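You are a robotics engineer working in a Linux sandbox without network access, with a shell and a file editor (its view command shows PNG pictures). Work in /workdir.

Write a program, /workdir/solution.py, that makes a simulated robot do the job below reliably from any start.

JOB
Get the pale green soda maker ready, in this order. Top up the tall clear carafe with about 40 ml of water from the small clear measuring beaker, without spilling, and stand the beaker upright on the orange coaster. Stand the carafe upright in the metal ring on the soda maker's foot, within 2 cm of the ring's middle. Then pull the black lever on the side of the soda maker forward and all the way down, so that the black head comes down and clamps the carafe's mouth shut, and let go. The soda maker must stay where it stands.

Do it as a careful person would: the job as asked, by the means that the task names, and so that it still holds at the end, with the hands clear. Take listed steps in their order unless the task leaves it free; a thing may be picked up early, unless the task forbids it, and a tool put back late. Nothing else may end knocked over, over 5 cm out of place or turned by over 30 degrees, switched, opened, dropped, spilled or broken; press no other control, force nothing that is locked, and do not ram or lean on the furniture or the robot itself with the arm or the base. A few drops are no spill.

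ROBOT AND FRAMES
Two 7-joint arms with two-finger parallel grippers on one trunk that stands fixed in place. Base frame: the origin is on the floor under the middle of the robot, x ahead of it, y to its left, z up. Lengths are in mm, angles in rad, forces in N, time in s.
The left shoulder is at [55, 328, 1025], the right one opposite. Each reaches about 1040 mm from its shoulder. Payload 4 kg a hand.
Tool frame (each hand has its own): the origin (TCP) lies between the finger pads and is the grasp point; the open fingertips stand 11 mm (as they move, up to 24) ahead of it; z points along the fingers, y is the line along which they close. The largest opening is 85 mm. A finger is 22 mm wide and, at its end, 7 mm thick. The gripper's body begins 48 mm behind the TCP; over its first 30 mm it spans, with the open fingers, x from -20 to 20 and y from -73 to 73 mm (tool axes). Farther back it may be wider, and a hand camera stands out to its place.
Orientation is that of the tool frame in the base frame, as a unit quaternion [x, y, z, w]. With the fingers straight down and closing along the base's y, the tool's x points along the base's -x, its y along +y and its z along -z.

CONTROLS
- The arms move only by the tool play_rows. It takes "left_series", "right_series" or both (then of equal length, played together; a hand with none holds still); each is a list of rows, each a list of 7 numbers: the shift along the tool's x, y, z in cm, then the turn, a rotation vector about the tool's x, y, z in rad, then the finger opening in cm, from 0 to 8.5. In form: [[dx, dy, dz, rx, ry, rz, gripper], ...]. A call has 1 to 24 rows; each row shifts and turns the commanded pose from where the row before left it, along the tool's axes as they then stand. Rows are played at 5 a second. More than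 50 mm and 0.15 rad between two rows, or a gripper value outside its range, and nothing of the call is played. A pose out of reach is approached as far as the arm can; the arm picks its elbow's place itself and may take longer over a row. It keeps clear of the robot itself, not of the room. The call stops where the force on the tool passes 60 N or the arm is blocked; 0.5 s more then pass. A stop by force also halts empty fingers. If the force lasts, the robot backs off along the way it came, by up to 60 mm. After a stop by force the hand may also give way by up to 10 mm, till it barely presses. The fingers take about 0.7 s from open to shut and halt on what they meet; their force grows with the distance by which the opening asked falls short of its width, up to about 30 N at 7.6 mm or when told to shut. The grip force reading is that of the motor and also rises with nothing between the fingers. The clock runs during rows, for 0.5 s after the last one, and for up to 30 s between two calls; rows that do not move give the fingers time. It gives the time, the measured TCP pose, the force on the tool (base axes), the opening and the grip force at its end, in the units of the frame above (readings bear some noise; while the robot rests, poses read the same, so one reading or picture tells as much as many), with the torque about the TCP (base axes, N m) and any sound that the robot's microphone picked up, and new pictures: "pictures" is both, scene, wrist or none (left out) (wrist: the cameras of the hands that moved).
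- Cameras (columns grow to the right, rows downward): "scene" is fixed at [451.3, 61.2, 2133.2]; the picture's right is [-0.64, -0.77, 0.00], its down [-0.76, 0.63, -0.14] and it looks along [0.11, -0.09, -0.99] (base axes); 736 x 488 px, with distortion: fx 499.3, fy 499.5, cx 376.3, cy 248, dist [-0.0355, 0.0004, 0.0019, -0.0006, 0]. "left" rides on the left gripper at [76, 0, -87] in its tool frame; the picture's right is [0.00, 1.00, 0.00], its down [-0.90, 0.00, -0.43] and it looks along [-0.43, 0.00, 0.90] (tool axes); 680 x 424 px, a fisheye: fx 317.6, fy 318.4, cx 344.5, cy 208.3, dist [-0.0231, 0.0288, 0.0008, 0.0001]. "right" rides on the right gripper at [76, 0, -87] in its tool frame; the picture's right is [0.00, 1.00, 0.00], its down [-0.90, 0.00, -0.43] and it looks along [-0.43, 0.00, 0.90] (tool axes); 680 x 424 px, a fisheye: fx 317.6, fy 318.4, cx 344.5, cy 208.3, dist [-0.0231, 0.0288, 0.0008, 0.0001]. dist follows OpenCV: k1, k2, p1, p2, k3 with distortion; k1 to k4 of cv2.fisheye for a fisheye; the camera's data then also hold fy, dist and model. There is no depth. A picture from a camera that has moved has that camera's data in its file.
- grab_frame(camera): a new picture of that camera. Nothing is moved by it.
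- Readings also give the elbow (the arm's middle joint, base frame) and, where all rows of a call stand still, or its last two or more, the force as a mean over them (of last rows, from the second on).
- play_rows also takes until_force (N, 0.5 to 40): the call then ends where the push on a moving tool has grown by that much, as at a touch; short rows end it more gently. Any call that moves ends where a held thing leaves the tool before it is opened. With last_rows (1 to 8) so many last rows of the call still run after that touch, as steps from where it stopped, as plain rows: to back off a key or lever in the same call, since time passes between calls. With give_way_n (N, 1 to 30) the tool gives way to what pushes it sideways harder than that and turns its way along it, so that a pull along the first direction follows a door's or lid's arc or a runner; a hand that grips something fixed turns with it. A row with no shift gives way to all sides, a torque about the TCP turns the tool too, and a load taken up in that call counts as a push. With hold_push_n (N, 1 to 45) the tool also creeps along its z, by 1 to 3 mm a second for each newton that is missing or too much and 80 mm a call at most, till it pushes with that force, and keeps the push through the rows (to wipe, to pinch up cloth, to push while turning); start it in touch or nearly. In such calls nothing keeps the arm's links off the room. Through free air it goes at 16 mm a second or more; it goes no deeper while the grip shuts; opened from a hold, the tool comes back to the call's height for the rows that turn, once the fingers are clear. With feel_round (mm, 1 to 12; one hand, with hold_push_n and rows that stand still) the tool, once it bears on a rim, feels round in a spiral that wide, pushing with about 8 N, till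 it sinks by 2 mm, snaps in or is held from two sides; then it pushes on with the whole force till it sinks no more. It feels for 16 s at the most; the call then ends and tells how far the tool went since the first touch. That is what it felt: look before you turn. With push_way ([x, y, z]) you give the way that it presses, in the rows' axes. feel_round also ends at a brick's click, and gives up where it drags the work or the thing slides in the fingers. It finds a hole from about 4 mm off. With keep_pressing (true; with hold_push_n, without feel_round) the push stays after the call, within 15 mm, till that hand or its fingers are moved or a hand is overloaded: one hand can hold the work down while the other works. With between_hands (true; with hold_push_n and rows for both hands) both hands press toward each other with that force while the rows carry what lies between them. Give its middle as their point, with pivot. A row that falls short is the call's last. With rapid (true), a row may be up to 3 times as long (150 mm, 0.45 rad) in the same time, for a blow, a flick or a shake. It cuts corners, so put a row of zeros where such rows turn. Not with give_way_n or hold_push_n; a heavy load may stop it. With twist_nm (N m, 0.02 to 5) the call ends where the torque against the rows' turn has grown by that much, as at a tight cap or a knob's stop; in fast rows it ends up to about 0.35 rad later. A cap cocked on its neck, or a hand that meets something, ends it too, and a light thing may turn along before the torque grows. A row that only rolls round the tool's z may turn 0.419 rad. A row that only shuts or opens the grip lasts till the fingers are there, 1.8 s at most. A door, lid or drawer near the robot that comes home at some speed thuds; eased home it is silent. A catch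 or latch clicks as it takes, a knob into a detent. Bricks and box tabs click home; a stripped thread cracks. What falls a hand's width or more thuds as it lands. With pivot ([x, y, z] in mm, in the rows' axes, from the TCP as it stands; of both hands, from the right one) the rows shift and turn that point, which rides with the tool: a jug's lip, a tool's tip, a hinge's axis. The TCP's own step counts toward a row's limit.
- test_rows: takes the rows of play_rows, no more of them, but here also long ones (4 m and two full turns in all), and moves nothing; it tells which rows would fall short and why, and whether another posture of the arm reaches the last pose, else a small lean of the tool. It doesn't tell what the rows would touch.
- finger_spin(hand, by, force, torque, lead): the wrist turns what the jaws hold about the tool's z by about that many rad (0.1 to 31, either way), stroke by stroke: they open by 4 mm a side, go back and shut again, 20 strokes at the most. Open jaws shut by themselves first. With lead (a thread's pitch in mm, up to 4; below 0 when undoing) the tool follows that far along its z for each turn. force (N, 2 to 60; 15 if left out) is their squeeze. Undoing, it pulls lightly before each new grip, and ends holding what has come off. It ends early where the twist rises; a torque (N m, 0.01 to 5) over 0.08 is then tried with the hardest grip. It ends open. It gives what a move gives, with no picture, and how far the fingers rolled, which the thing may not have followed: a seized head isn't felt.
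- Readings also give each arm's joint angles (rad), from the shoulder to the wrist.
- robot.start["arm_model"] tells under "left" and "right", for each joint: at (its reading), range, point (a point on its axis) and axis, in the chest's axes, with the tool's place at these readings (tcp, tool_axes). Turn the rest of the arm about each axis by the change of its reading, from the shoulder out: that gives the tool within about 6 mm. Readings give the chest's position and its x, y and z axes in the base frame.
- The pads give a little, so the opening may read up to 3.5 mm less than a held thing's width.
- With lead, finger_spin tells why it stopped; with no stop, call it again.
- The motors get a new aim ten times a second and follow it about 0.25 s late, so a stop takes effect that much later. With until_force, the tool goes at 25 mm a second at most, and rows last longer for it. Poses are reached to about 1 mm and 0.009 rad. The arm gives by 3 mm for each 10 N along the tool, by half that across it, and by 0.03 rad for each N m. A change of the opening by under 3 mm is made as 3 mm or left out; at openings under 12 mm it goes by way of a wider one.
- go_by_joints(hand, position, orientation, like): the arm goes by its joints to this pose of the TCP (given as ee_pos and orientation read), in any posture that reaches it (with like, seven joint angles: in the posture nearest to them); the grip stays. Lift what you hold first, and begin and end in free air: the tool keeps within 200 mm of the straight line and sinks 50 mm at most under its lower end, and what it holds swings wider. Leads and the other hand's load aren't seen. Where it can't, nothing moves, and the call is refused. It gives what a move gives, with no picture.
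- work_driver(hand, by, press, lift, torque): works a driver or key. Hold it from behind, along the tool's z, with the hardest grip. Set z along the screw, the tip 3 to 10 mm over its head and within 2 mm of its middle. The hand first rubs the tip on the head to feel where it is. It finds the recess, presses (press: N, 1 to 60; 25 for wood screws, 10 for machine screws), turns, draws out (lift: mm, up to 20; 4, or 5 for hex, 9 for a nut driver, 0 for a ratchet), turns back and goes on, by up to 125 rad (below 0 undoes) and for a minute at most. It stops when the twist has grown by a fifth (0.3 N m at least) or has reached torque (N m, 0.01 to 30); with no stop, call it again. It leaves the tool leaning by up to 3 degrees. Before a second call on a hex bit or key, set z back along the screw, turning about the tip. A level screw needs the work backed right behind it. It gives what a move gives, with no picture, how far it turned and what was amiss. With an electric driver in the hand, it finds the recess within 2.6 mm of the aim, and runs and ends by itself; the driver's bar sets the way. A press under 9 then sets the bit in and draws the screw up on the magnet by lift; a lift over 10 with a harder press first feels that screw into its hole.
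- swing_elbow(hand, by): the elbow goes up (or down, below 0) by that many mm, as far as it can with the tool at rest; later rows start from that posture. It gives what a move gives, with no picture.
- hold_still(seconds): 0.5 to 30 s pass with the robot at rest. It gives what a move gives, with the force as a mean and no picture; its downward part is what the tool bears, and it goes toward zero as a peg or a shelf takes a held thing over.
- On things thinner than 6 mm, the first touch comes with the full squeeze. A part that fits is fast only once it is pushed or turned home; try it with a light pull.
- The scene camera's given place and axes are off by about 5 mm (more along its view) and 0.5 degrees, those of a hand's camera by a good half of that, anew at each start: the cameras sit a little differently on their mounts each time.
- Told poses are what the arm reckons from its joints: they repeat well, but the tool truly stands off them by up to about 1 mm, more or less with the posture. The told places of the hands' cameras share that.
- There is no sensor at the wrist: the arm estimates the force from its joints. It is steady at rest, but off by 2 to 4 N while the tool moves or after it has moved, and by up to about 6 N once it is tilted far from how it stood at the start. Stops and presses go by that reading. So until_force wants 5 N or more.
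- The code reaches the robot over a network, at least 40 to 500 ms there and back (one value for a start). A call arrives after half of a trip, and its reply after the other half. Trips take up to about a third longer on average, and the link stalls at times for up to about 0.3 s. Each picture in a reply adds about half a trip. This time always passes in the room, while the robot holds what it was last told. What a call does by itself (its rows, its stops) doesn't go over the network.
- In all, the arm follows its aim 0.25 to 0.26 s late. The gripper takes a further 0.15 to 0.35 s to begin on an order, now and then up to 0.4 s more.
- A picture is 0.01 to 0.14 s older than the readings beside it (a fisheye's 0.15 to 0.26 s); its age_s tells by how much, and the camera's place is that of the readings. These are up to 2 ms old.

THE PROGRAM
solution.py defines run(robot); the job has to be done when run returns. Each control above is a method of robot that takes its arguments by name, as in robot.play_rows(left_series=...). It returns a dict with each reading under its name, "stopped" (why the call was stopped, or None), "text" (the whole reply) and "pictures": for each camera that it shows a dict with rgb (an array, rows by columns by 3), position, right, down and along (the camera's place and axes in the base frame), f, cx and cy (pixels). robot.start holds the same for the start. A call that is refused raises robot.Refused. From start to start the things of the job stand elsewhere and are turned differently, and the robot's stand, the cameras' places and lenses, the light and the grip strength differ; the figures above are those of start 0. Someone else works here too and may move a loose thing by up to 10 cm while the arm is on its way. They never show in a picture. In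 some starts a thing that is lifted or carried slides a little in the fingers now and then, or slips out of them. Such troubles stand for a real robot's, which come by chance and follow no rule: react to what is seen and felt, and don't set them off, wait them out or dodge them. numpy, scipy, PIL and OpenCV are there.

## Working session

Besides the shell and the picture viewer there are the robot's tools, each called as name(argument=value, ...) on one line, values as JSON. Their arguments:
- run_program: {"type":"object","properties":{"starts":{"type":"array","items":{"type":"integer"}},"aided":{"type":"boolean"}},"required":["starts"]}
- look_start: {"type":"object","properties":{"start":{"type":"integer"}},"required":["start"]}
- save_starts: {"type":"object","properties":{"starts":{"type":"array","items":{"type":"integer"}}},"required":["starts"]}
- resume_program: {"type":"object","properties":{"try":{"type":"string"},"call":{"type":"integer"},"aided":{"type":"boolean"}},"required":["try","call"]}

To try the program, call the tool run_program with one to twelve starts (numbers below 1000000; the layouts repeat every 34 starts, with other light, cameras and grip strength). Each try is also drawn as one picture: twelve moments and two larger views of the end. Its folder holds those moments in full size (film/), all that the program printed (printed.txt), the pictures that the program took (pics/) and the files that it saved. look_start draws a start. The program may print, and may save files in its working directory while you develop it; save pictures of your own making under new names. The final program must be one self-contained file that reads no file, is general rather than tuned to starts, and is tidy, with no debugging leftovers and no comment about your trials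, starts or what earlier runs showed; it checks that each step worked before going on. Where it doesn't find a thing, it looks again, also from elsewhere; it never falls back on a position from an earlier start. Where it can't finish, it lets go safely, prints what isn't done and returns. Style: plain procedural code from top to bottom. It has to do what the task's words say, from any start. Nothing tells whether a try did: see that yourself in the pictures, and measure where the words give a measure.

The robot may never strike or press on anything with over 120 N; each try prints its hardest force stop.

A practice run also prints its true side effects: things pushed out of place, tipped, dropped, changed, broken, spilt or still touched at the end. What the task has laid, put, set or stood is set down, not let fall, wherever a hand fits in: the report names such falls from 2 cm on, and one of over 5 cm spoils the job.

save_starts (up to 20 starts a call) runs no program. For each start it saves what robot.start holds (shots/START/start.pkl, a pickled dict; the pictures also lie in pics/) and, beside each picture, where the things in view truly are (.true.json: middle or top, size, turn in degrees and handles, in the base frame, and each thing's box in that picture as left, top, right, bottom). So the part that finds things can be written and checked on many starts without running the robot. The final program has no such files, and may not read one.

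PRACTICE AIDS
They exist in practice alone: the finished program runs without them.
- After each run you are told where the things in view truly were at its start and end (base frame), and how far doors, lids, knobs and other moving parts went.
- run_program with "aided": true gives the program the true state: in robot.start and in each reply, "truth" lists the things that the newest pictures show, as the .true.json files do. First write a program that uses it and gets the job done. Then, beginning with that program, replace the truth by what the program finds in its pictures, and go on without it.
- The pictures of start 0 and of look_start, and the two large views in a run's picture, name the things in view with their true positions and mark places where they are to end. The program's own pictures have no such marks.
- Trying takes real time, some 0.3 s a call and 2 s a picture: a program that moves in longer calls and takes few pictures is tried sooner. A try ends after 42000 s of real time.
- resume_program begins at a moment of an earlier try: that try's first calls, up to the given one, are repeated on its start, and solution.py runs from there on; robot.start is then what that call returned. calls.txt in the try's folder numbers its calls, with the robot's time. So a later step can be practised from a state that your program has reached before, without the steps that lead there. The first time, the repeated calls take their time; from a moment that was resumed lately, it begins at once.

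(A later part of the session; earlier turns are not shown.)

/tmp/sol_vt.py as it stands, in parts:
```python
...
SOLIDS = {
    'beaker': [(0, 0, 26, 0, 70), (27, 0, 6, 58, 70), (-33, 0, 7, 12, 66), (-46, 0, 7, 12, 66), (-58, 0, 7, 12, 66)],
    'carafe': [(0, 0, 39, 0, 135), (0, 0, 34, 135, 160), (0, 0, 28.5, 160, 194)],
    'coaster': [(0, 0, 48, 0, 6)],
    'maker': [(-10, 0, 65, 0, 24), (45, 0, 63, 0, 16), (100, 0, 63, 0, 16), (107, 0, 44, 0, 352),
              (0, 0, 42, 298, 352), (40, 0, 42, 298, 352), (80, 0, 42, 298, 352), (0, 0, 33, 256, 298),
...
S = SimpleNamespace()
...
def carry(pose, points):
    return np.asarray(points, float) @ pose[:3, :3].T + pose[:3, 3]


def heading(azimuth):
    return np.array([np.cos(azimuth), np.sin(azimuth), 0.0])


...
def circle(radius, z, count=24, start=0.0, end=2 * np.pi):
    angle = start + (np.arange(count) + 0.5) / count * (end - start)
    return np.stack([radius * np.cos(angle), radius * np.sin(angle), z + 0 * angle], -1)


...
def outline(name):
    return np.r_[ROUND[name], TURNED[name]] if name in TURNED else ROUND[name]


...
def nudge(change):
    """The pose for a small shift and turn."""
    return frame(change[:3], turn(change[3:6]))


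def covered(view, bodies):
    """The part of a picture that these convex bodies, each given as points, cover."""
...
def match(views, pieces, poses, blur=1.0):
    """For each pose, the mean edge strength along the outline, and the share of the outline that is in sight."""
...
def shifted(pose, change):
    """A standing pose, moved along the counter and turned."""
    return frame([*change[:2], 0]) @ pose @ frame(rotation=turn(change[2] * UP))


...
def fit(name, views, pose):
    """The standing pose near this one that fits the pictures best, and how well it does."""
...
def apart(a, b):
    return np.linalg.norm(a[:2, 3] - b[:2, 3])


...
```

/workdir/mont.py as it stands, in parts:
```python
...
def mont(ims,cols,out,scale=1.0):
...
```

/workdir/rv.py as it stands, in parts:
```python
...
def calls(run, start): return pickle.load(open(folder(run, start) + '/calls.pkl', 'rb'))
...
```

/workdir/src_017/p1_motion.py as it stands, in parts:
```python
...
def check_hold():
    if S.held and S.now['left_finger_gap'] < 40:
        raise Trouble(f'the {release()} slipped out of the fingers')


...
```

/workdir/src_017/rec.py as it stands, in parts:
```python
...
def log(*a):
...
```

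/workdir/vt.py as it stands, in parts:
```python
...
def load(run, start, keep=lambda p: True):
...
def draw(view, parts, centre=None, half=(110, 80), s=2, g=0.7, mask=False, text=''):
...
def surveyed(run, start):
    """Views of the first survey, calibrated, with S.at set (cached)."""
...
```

View /workdir/v/a.png

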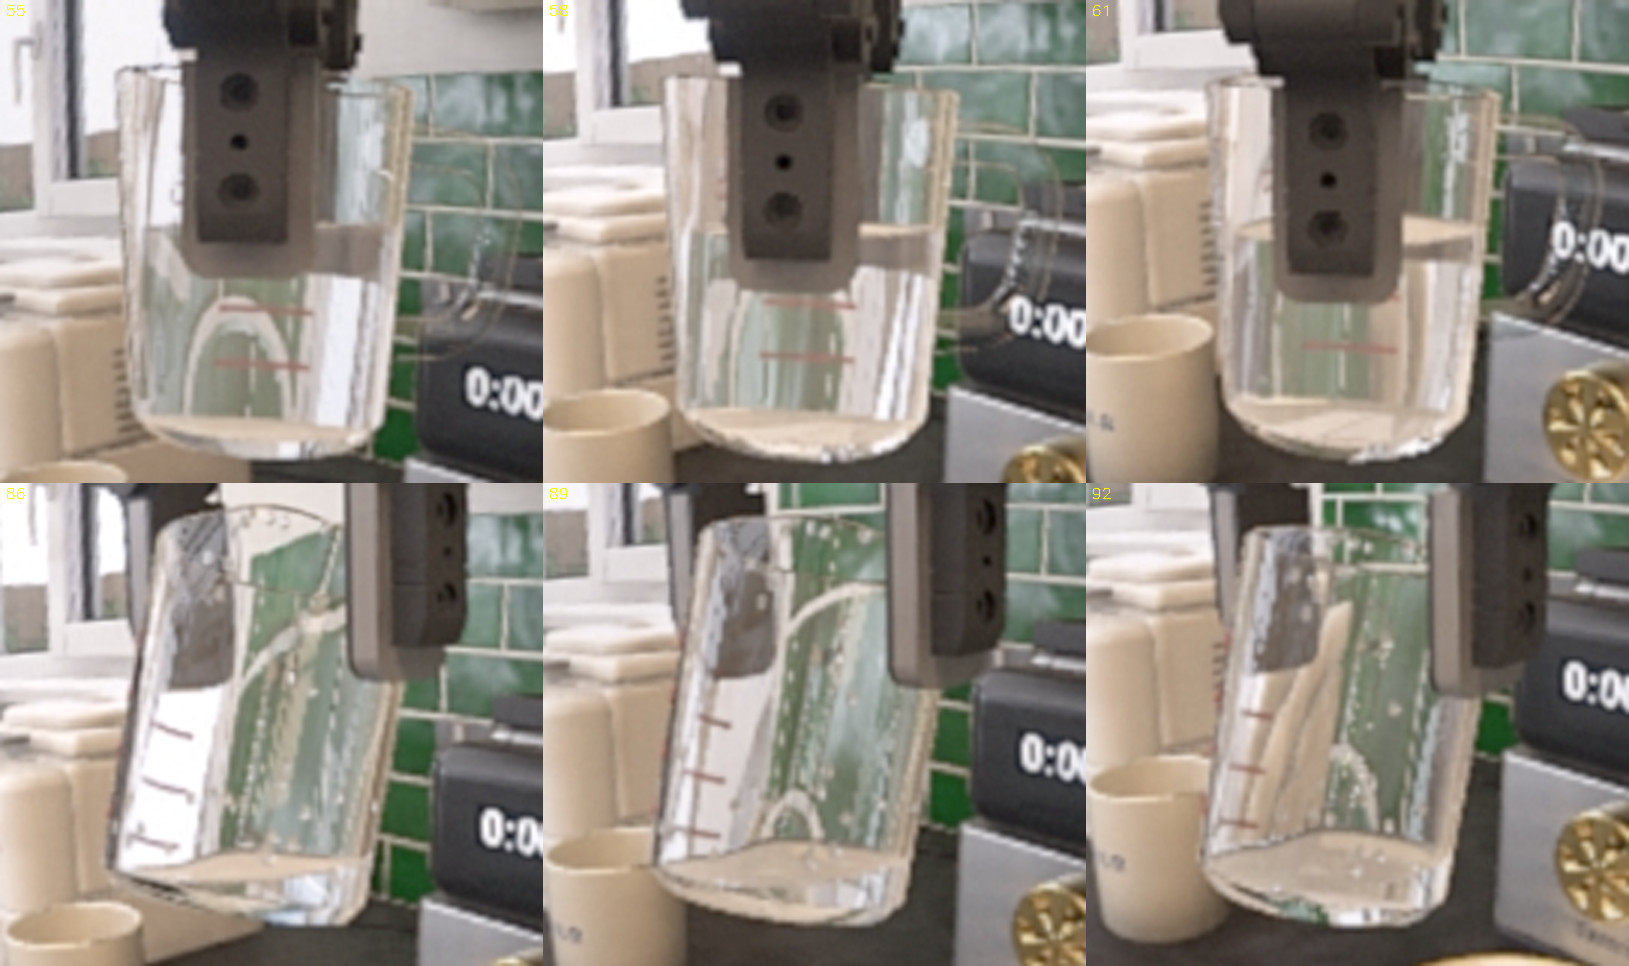

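```bash
cd /workdir && export OMP_NUM_THREADS=1 OPENBLAS_NUM_THREADS=1; cat > t_g2.py <<'EOF'
from vt import *
K=[]
for d in sorted(glob.glob('runs/01[567]_start*')):
    run,start=int(d[5:8]),int(d.split('start')[1])
    try: C=rv.calls(run,start); surveyed(run,start)
    except Exception as e: print(d,'skip',repr(e)[:50]); continue
    mount=dict(S.mount)
    V=load(run,start,lambda p:'gauge' in p['stack'])
    for k in range(0,len(V),4):
        vs=V[k:k+4]
        if len(vs)<4: continue
        for v in vs: v.pose=v.told@nudge(mount[v.camera]); v.gap=C[v.n-1]['reply'].get('left_finger_gap') or C[v.n-2]['reply']['left_finger_gap']; del v.call; v.rgb=np.uint8(v.rgb); v.lens={k:x for k,x in v.lens.items() if k!='rgb'}; v.edges=np.float16(v.edges); del v.grey
        K.append(dict(id='%d_%d.%d'%(run,start,k//4),views=vs,in_hand=C[vs[-1].n]['in_hand'],before=C[vs[0].n]['in_hand']))
pickle.dump(K,open('/tmp/gauges.pkl','wb')); print(len(K))
ims=[]
for k in K:
    v=k['views'][2]; pose=v.left@k['in_hand']; v.n=k['id']
    ims.append(draw(v,[],carry(pose,[0,0,35]),(70,72),2))
mont(ims,7,'v/a.png')
EOF
python t_g2.py
```

```text
runs/016_start0 skip FileNotFoundError(2, 'No such file or directory')
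runs/016_start18 skip FileNotFoundError(2, 'No such file or directory')
29
```

View /workdir/v/a.png

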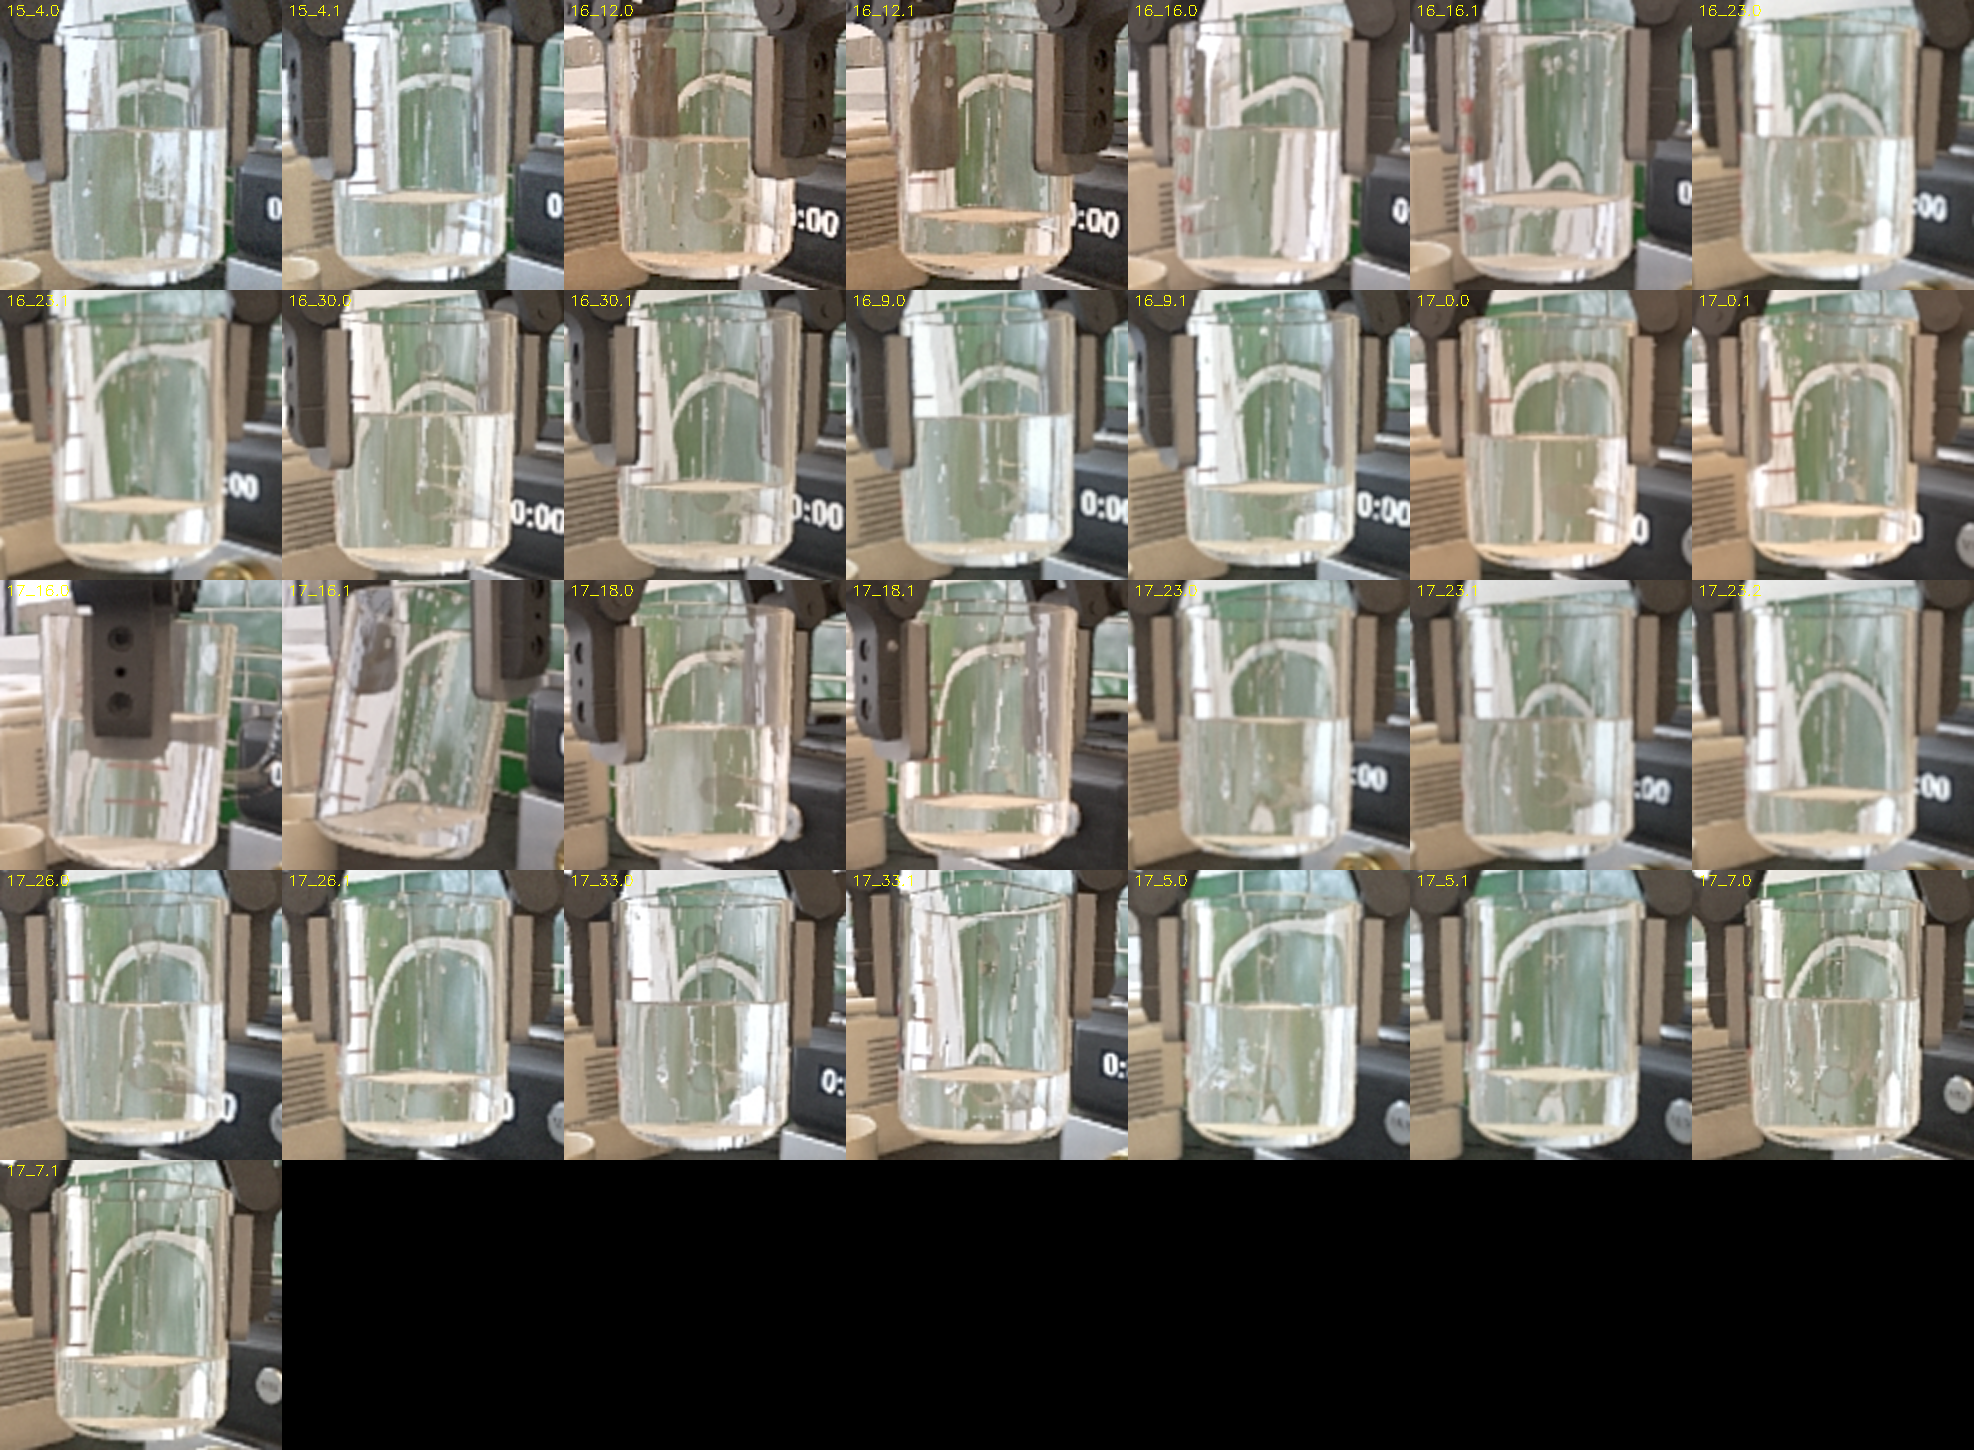

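```bash
cd /workdir && export OMP_NUM_THREADS=1 OPENBLAS_NUM_THREADS=1 && python - <<'EOF'
import re,glob,collections
D=collections.defaultdict(list)
for f in sorted(glob.glob('runs/01[67]_start*/log.txt')):
    stack='';prev=''
    for l in open(f):
        m=re.match(r'\d+ t\S+ (\S+)',l)
        if m:
            if 'look' not in m.group(1): prev=m.group(1)
            stack=m.group(1)
        m=re.match(r'\s+## (check|held) (\w+\*?) .*score (\S+) (?:err \[(\S+), (\S+), (\S+)\])?',l)
        if m and (m.group(1)=='held' or m.group(2).endswith('*')):
            key=(m.group(1),m.group(2),'>'.join(s for s in stack.split('>') if s not in('look','check_things','take_beaker')),prev.split('>')[-2:][0] if prev.count('>') else '')
            D[key].append((float(m.group(3)),f[6:8]+'_'+f.split('start')[1].split('/')[0],None if m.group(4) is None else (float(m.group(4))**2+float(m.group(5))**2)**.5))
for k,v in sorted(D.items()):
    v.sort(key=lambda x:x[0]); e=sorted(x[2] for x in v if x[2] is not None)
    print(k,len(v),' '.join('%.2f(%s)'%x[:2] for x in v[:3]),'med %.2f'%v[len(v)//2][0], 'err', [round(x,1) for x in e[-3:]])
EOF
```

```text
('check', 'beaker*', 'beaker_to_coaster>let_go', 'slide') 8 0.55(17_7) 0.59(17_18) 0.60(17_5) med 0.62 err [1.0, 1.1, 1.4]
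('check', 'beaker*', 'beaker_to_coaster>put_aside>let_go', 'slide') 16 0.46(16_16) 0.47(16_16) 0.47(17_18) med 0.55 err [2.3, 2.5, 2.5]
('check', 'beaker*', 'beaker_to_coaster>stand_on>let_go', 'slide') 4 0.57(16_16) 0.58(16_9) 0.62(16_12) med 0.62 err [0.8, 1.4, 1.8]
('check', 'beaker*', 'beaker_to_coaster>take', 'set_fingers') 17 0.42(16_16) 0.43(17_7) 0.44(17_18) med 0.57 err [1.8, 2.4, 2.7]
('check', 'beaker*', 'top_up>put_aside>let_go', 'slide') 3 0.50(17_23) 0.58(16_23) 0.58(17_7) med 0.58 err [0.6, 0.9, 1.5]
('check', 'beaker*', 'top_up>take', 'set_fingers') 17 0.42(17_7) 0.45(17_0) 0.45(17_5) med 0.53 err [2.3, 2.3, 2.6]
('check', 'carafe*', 'beaker_to_coaster>put_aside>let_go', 'slide') 1 0.71(16_16) med 0.71 err [0.5]
('check', 'carafe*', 'beaker_to_coaster>take', 'set_fingers') 1 0.72(16_16) med 0.72 err [1.3]
('check', 'carafe*', 'carafe_to_ring>centre_carafe', 'slide') 2 0.57(16_9) 0.69(16_12) med 0.69 err [0.9, 2.9]
('check', 'carafe*', 'carafe_to_ring>leave_centred>let_go', 'slide') 10 0.69(17_33) 0.70(17_33) 0.71(17_23) med 0.77 err [1.0, 1.3, 1.9]
('check', 'carafe*', 'carafe_to_ring>stand_on>let_go', 'slide') 3 0.56(16_9) 0.63(16_12) 0.82(16_30) med 0.63 err [0.5, 1.0, 2.9]
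('check', 'carafe*', 'carafe_to_ring>take', 'set_fingers') 12 0.60(16_12) 0.67(17_33) 0.70(16_16) med 0.74 err [1.2, 1.3, 2.7]
('check', 'carafe*', 'top_up', 'hop') 1 0.72(16_16) med 0.72 err [2.3]
('check', 'carafe*', 'top_up', 'travel') 27 0.34(17_23) 0.38(17_26) 0.39(17_23) med 0.68 err [2.8, 3.0, 3.6]
('check', 'carafe*', 'top_up>put_aside>let_go', 'slide') 3 0.79(16_7) 0.79(17_33) 0.83(16_30) med 0.79 err [0.6, 1.1, 3.3]
('check', 'carafe*', 'top_up>take', 'set_fingers') 3 0.79(16_7) 0.79(17_33) 0.83(16_30) med 0.79 err [0.6, 0.9, 1.1]
('check', 'coaster*', 'beaker_to_coaster>stand_on', 'slide') 5 0.39(16_16) 0.53(16_9) 0.59(16_16) med 0.59 err [2.0, 2.4, 3.2]
('check', 'coaster*', 'beaker_to_coaster>stand_on', 'travel') 14 0.60(16_16) 0.75(17_26) 0.87(16_16) med 1.14 err [1.8, 2.4, 2.7]
('check', 'maker*', 'carafe_to_ring>stand_on', 'slide') 4 0.47(16_9) 0.64(16_12) 0.66(16_16) med 0.66 err [1.1, 1.2, 2.3]
('check', 'maker*', 'carafe_to_ring>stand_on', 'travel') 13 0.71(16_9) 0.75(17_16) 0.79(17_0) med 0.80 err [1.4, 1.8, 2.3]
('check', 'maker*', 'clamp', 'hop') 1 0.74(17_33) med 0.74 err [1.5]
('check', 'maker*', 'clamp', 'slide') 3 0.51(16_9) 0.58(16_12) 0.65(16_30) med 0.58 err [0.7, 0.8, 1.5]
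('check', 'maker*', 'clamp', 'travel') 13 0.66(16_9) 0.71(17_5) 0.74(16_12) med 0.77 err [2.0, 2.3, 4.2]
('held', 'beaker', 'beaker_to_coaster>put_aside', 'travel') 16 0.47(17_18) 0.50(16_16) 0.51(16_16) med 0.59 err [2.4, 2.9, 3.8]
('held', 'beaker', 'beaker_to_coaster>stand_on', 'slide') 12 0.48(16_12) 0.57(17_33) 0.58(16_16) med 0.65 err [1.6, 1.6, 2.2]
('held', 'beaker', 'beaker_to_coaster>stand_on', 'travel') 14 0.48(16_12) 0.49(17_26) 0.51(16_16) med 0.61 err [2.4, 4.6, 5.1]
('held', 'beaker', 'beaker_to_coaster>take', 'slide') 17 0.47(16_12) 0.49(16_16) 0.51(17_7) med 0.64 err [1.7, 2.6, 4.0]
('held', 'beaker', 'top_up', 'hop') 1 0.58(16_16) med 0.58 err []
('held', 'beaker', 'top_up', 'travel') 12 0.52(17_18) 0.54(16_9) 0.54(17_0) med 0.58 err []
('held', 'beaker', 'top_up>gauge', 'travel') 27 0.35(17_16) 0.40(17_16) 0.47(16_12) med 0.61 err [2.2, 2.7, 2.8]
('held', 'beaker', 'top_up>put_aside', 'travel') 3 0.50(17_7) 0.55(16_23) 0.64(17_23) med 0.55 err [1.3, 1.6]
('held', 'beaker', 'top_up>take', 'slide') 17 0.45(16_23) 0.53(17_16) 0.54(16_16) med 0.65 err [2.3, 2.4, 3.6]
('held', 'carafe', 'beaker_to_coaster>put_aside', 'travel') 1 0.62(16_16) med 0.62 err [2.3]
('held', 'carafe', 'beaker_to_coaster>take', 'slide') 1 0.65(16_16) med 0.65 err [1.9]
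('held', 'carafe', 'carafe_to_ring>stand_on', 'slide') 12 0.46(16_12) 0.49(17_23) 0.50(17_0) med 0.54 err [1.8, 1.9, 2.5]
('held', 'carafe', 'carafe_to_ring>stand_on', 'travel') 13 0.64(16_12) 0.66(17_5) 0.70(16_16) med 0.73 err [2.1, 2.2, 2.9]
('held', 'carafe', 'carafe_to_ring>take', 'slide') 12 0.60(17_33) 0.62(16_12) 0.64(17_18) med 0.71 err [4.7, 7.0, 9.3]
('held', 'carafe', 'top_up>put_aside', 'travel') 3 0.68(16_7) 0.70(16_30) 0.77(17_33) med 0.70 err [1.1, 1.8, 2.0]
('held', 'carafe', 'top_up>take', 'slide') 3 0.72(16_30) 0.74(16_7) 0.79(17_33) med 0.74 err [2.1, 2.1, 3.3]
```

```bash
cd /workdir && for f in runs/01[67]_start*/log.txt; do echo -n "$(echo $f | cut -c6-17) "; awk '/top_up>check_things>look right/{f=1} f&&/check carafe\*/{printf "%s | ", $8" "$10$11; f=0}' $f; echo; done; grep -B3 -A22 'put_aside>check_things>look left' runs/017_start33/log.txt | sed -n 1,30p | cut -c1-170; grep -E 'held carafe' runs/017_start33/log.txt | cut -c1-150
```

```text
016_start0/l 
016_start12/ 0.78 [-0.2,-0.0, | 0.69 [1.1,-0.4, | 
016_start16/ 0.83 [-0.3,-2.2, | 0.72 [-1.1,-2.0, | 
016_start18/ 
016_start23/ 0.76 [0.9,-0.3, | 0.49 [0.1,-2.1, | 
016_start30/ 1.02 [0.3,1.0, | 0.46 [-0.1,0.2, | 
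016_start7/l 
016_start9/l 0.86 [0.8,1.1, | 0.56 [2.6,2.5, | 
017_start0/l 0.78 [-1.1,0.2, | 0.48 [-2.1,-1.3, | 
017_start16/ 0.52 [-0.2,-2.8, | 0.68 [-1.0,-1.8, | 
017_start18/ 0.60 [0.0,0.0, | 0.62 [0.5,0.8, | 
017_start23/ 0.78 [0.8,-0.4, | 0.34 [1.6,-1.9, | 0.78 [0.9,-0.3, | 0.39 [1.3,-2.7, | 
017_start26/ 0.86 [0.3,0.2, | 0.38 [1.2,1.4, | 
017_start33/ 0.96 [2.3,1.2, | 0.40 [1.4,1.1, | 
017_start5/l 0.68 [0.0,1.7, | 0.61 [2.0,1.8, | 
017_start7/l 0.76 [2.4,-0.8, | 0.64 [0.9,-1.6, | 
91 t-1.0 top_up>take_beaker>take>look left
   ## held carafe [621, 69, 933] score 0.79 err [2.0, 0.7, 0.1] yaw 0 slip [-1.3, 0.3, 0.7] [0.0, 0.4, 0.2] 
92 t240.3 top_up>take_beaker>put_aside>bring>travel>hop  l [549.9, 24.5, 1147.5] q[0.8, 0.2, -0.0, 2.3, -0.6, -0.8, 0.4] F[1.9, -2.4, -3.5] gap 53.4
94 t-1.0 top_up>take_beaker>put_aside>check_things>look left
95 t-1.0 top_up>take_beaker>put_aside>check_things>look right
   ## check maker [805, -58, 910] score 0.91 err [0.2, 1.6, 0.0] yaw -1  
   ## check coaster [782, 119, 910] score 1.38 err [1.2, 0.9, 0.0] yaw 0  
   ## check beaker [613, 139, 910] score 0.21 err [1.1, 2.3, 0.0] yaw 127  
   ## search beaker [533, 14, 910] score 0.39 err [-78.9, -122.6, 0.0] yaw 134  0.39 0.37 0.29 0.28
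   ## held carafe [552, 24, 969] score 0.77 err [1.9, 0.7, 0.7] yaw 0 slip [0.0, -0.1, -0.4] [-0.0, 0.2, -0.1] 
96 t245.5 top_up>take_beaker>put_aside>slide>play  l [589.9, 9.8, 1113.1] q[0.7, 0.4, 0.0, 2.2, -0.5, -0.9, 0.3] F[0.8, -2.5, -4.5] gap 53.4
97 t246.7 top_up>take_beaker>put_aside>lower>slide>play  l [590.7, 10.2, 1100.1] q[0.7, 0.4, 0.0, 2.2, -0.5, -0.9, 0.2] F[-0.1, -2.1, -3.6] gap 53.4
98 t248.7 top_up>take_beaker>put_aside>lower>slide>play  l [590.6, 10.0, 1090.9] q[0.7, 0.4, 0.0, 2.2, -0.5, -0.9, 0.2] F[1.2, -3.9, -3.2] gap 53.4
   STOP stopped in row 6 (left hand): the force on the tool changed by as much as was asked; the commanded pose now li
99 t250.2 top_up>take_beaker>put_aside>let_go>set_fingers>play  l [590.0, 10.5, 1090.9] q[0.7, 0.4, 0.0, 2.2, -0.5, -0.9, 0.2] F[0.8, -2.2, 0.2] gap 85.0
100 t252.3 top_up>take_beaker>put_aside>let_go>slide>play  l [550.4, 24.6, 1150.1] q[0.8, 0.2, 0.0, 2.2, -0.6, -0.8, 0.4] F[1.6, -3.0, -0.2] gap 85.0
102 t-1.0 top_up>take_beaker>put_aside>let_go>check_things>look left
103 t-1.0 top_up>take_beaker>put_aside>let_go>check_things>look right
   ## check maker [805, -59, 910] score 0.99 err [-0.1, 0.6, 0.0] yaw 0  
   ## check coaster [782, 119, 910] score 1.00 err [1.0, 0.9, 0.0] yaw 0  
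   ## check carafe* [600, 6, 910] score 0.79 err [2.8, 1.8, 0.0] yaw 0  
   ## TROUBLE the carafe has been moved
104 t256.5 back_off>slide>play  l [551.5, 24.7, 1260.7] q[0.8, 0.0, 0.0, 2.0, -1.0, -0.5, 0.9] F[0.0, -2.2, 0.5] gap 85.0
105 t257.5 back_off>set_fingers>play  l [551.5, 24.8, 1260.2] q[0.8, 0.0, 0.0, 2.0, -1.0, -0.5, 0.9] F[-0.1, -2.1, 0.3] gap 85.0
106 t260.1 survey>hop  l [428.5, -62.1, 1266.3] q[0.7, -0.1, -0.1, 2.0, -0.7, 0.0, 0.5] F[0.9, -2.7, 0.0] gap 85.0
107 t263.5 survey>hop  l [344.6, -73.7, 1179.0] q[1.0, -0.2, 0.0, 2.0, 0.0, 0.3, -0.3] F[0.3, -1.5, 0.9] gap 85.0
--
193 t443.0 top_up>gauge>travel>hop  r [441.8, -236.5, 1027.6] q[0.0, -0.1, 0.1, 2.4, -1.1, 0.5, 1.5] F[1.6, 1.1, -0.3] gap 85.0
194 t446.4 top_up>gauge>travel>hop  r [396.2, -227.6, 1236.2] q[-0.6, -0.3, 0.1, 2.2, -1.3, 1.4, 1.8] F[2.8, -0.9, 1.4] gap 85.0
195 t450.9 beaker_to_coaster>take_beaker>put_aside>bring>travel>hop  l [578.6, 150.7, 1061.3] q[0.4, 0.4, -0.0, 1.2, 0.1, 1.3, -0.4] F[0.4, -0.3, 0.9] gap 49.5
   ## held carafe [621, 69, 933] score 0.79 err [2.0, 0.7, 0.1] yaw 0 slip [-1.3, 0.3, 0.7] [0.0, 0.4, 0.2] 
   ## held carafe [552, 24, 969] score 0.77 err [1.9, 0.7, 0.7] yaw 0 slip [0.0, -0.1, -0.4] [-0.0, 0.2, -0.1] 
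   ## held carafe [613, 1, 931] score 0.60 err [8.4, -4.1, 3.3] yaw 0 slip [-2.9, 0.3, 3.3] [-0.0, 4.3, -0.0] 
   ## held carafe [700, 13, 958] score 0.73 err [-0.6, -0.1, 0.5] yaw 0 slip [-0.5, -0.2, -1.2] [0.0, -0.6, -0.0] 
   ## held carafe [804, -60, 951] score 0.51 err [-0.0, 1.3, 0.4] yaw 0 slip [-0.1, -0.3, -0.1] [0.0, 0.1, 0.3] 
```

```bash
cd /workdir && export OMP_NUM_THREADS=1 OPENBLAS_NUM_THREADS=1 && cat > t_h.py <<'EOF'
from vt import *
ims=[]
for run,start in [(17,s) for s in (0,5,7,16,18,23,26,33)]+[(16,9),(16,30)]:
    surveyed(run,start); mount=dict(S.mount); C=rv.calls(run,start)
    V=load(run,start,lambda p:[s for s in p['stack'] if s!='job'][:2]==['top_up','check_things'])
    line=''
    for k in range(0,len(V),2):
        vs=V[k:k+2]; c=C[vs[0].n]; S.at=dict(c['at']); T=vs[1].truth['carafe']
        for v in vs: v.pose=v.told@nudge(mount[v.camera])
        def res(vs):
            p,s=fit('carafe',vs,S.at['carafe']); f=max(fit('carafe',vs,shifted(S.at['carafe'],[*(r*heading(a))[:2],0]))[1] for r in (30,60) for a in np.arange(6))
            return '%.2f/%.2f(%.1f)'%(s,f,apart(p,T))
        line+=' | '+res(vs)+' R '+res(vs[1:])
        for v in vs:
            pose=v.left@c['in_hand']
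            v.clear=v.clear&~covered(v,[carry(pose,np.r_[circle(r+3,b),circle(r+3,t)]+[x,y,0]) for x,y,r,b,t in SOLIDS['beaker']])
        line+=' M '+res(vs)
        if k==2 and start in (23,26,33): ims+= [draw(v,[(outline('carafe'),T)],None,s=1,mask=True) for v in vs]
    print(run,start,line)
mont(ims,2,'v/a.png')
EOF
python t_h.py
```

```text
17 0  | 0.79/0.38(1.2) R 0.87/0.40(1.5) M 0.79/0.38(1.2) | 0.48/0.17(2.4) R 0.82/0.45(1.6) M 0.74/0.44(1.6)
17 5  | 0.69/0.18(1.7) R 0.89/0.34(1.6) M 0.69/0.18(1.7) | 0.61/0.17(2.7) R 0.79/0.34(1.8) M 0.63/0.17(2.7)
17 7  | 0.76/0.15(2.4) R 0.94/0.35(2.8) M 0.76/0.15(2.4) | 0.64/0.20(1.8) R 0.95/0.35(2.6) M 0.64/0.20(1.8)
17 16  | 0.52/0.16(1.8) R 0.84/0.29(0.9) M 0.68/0.20(2.6) | 0.68/0.13(2.1) R 0.83/0.32(1.6) M 0.68/0.13(2.1)
17 18  | 0.54/0.17(0.2) R 1.08/0.44(1.4) M 0.90/0.34(1.0) | 0.64/0.25(1.0) R 1.09/0.45(1.5) M 0.86/0.24(0.8)
17 23  | 0.78/0.18(0.8) R 0.92/0.30(1.9) M 0.78/0.18(0.8) | 0.35/0.22(2.2) R 0.95/0.32(1.8) M 0.78/0.26(1.8) | 0.78/0.17(0.8) R 0.93/0.30(2.7) M 0.78/0.17(0.8) | 0.39/0.26(2.9) R 0.93/0.32(2.2) M 0.76/0.26(2.2)
17 26  | 0.84/0.24(0.2) R 0.80/0.41(1.4) M 0.84/0.24(0.2) | 0.38/0.21(1.9) R 0.84/0.41(1.4) M 0.71/0.35(1.4)
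17 33  | 0.96/0.20(2.8) R 0.92/0.22(2.9) M 0.96/0.20(2.8) | 0.40/0.20(1.8) R 0.89/0.26(2.5) M 0.74/0.21(2.5)
16 9  | 0.88/0.27(1.7) R 0.96/0.33(2.9) M 0.85/0.28(1.5) | 0.53/0.22(4.3) R 0.99/0.33(3.1) M 0.80/0.22(3.1)
16 30  | 0.92/0.18(1.0) R 0.90/0.35(1.5) M 0.88/0.20(1.2) | 0.47/0.19(0.5) R 0.93/0.38(1.4) M 0.77/0.19(0.7)
```

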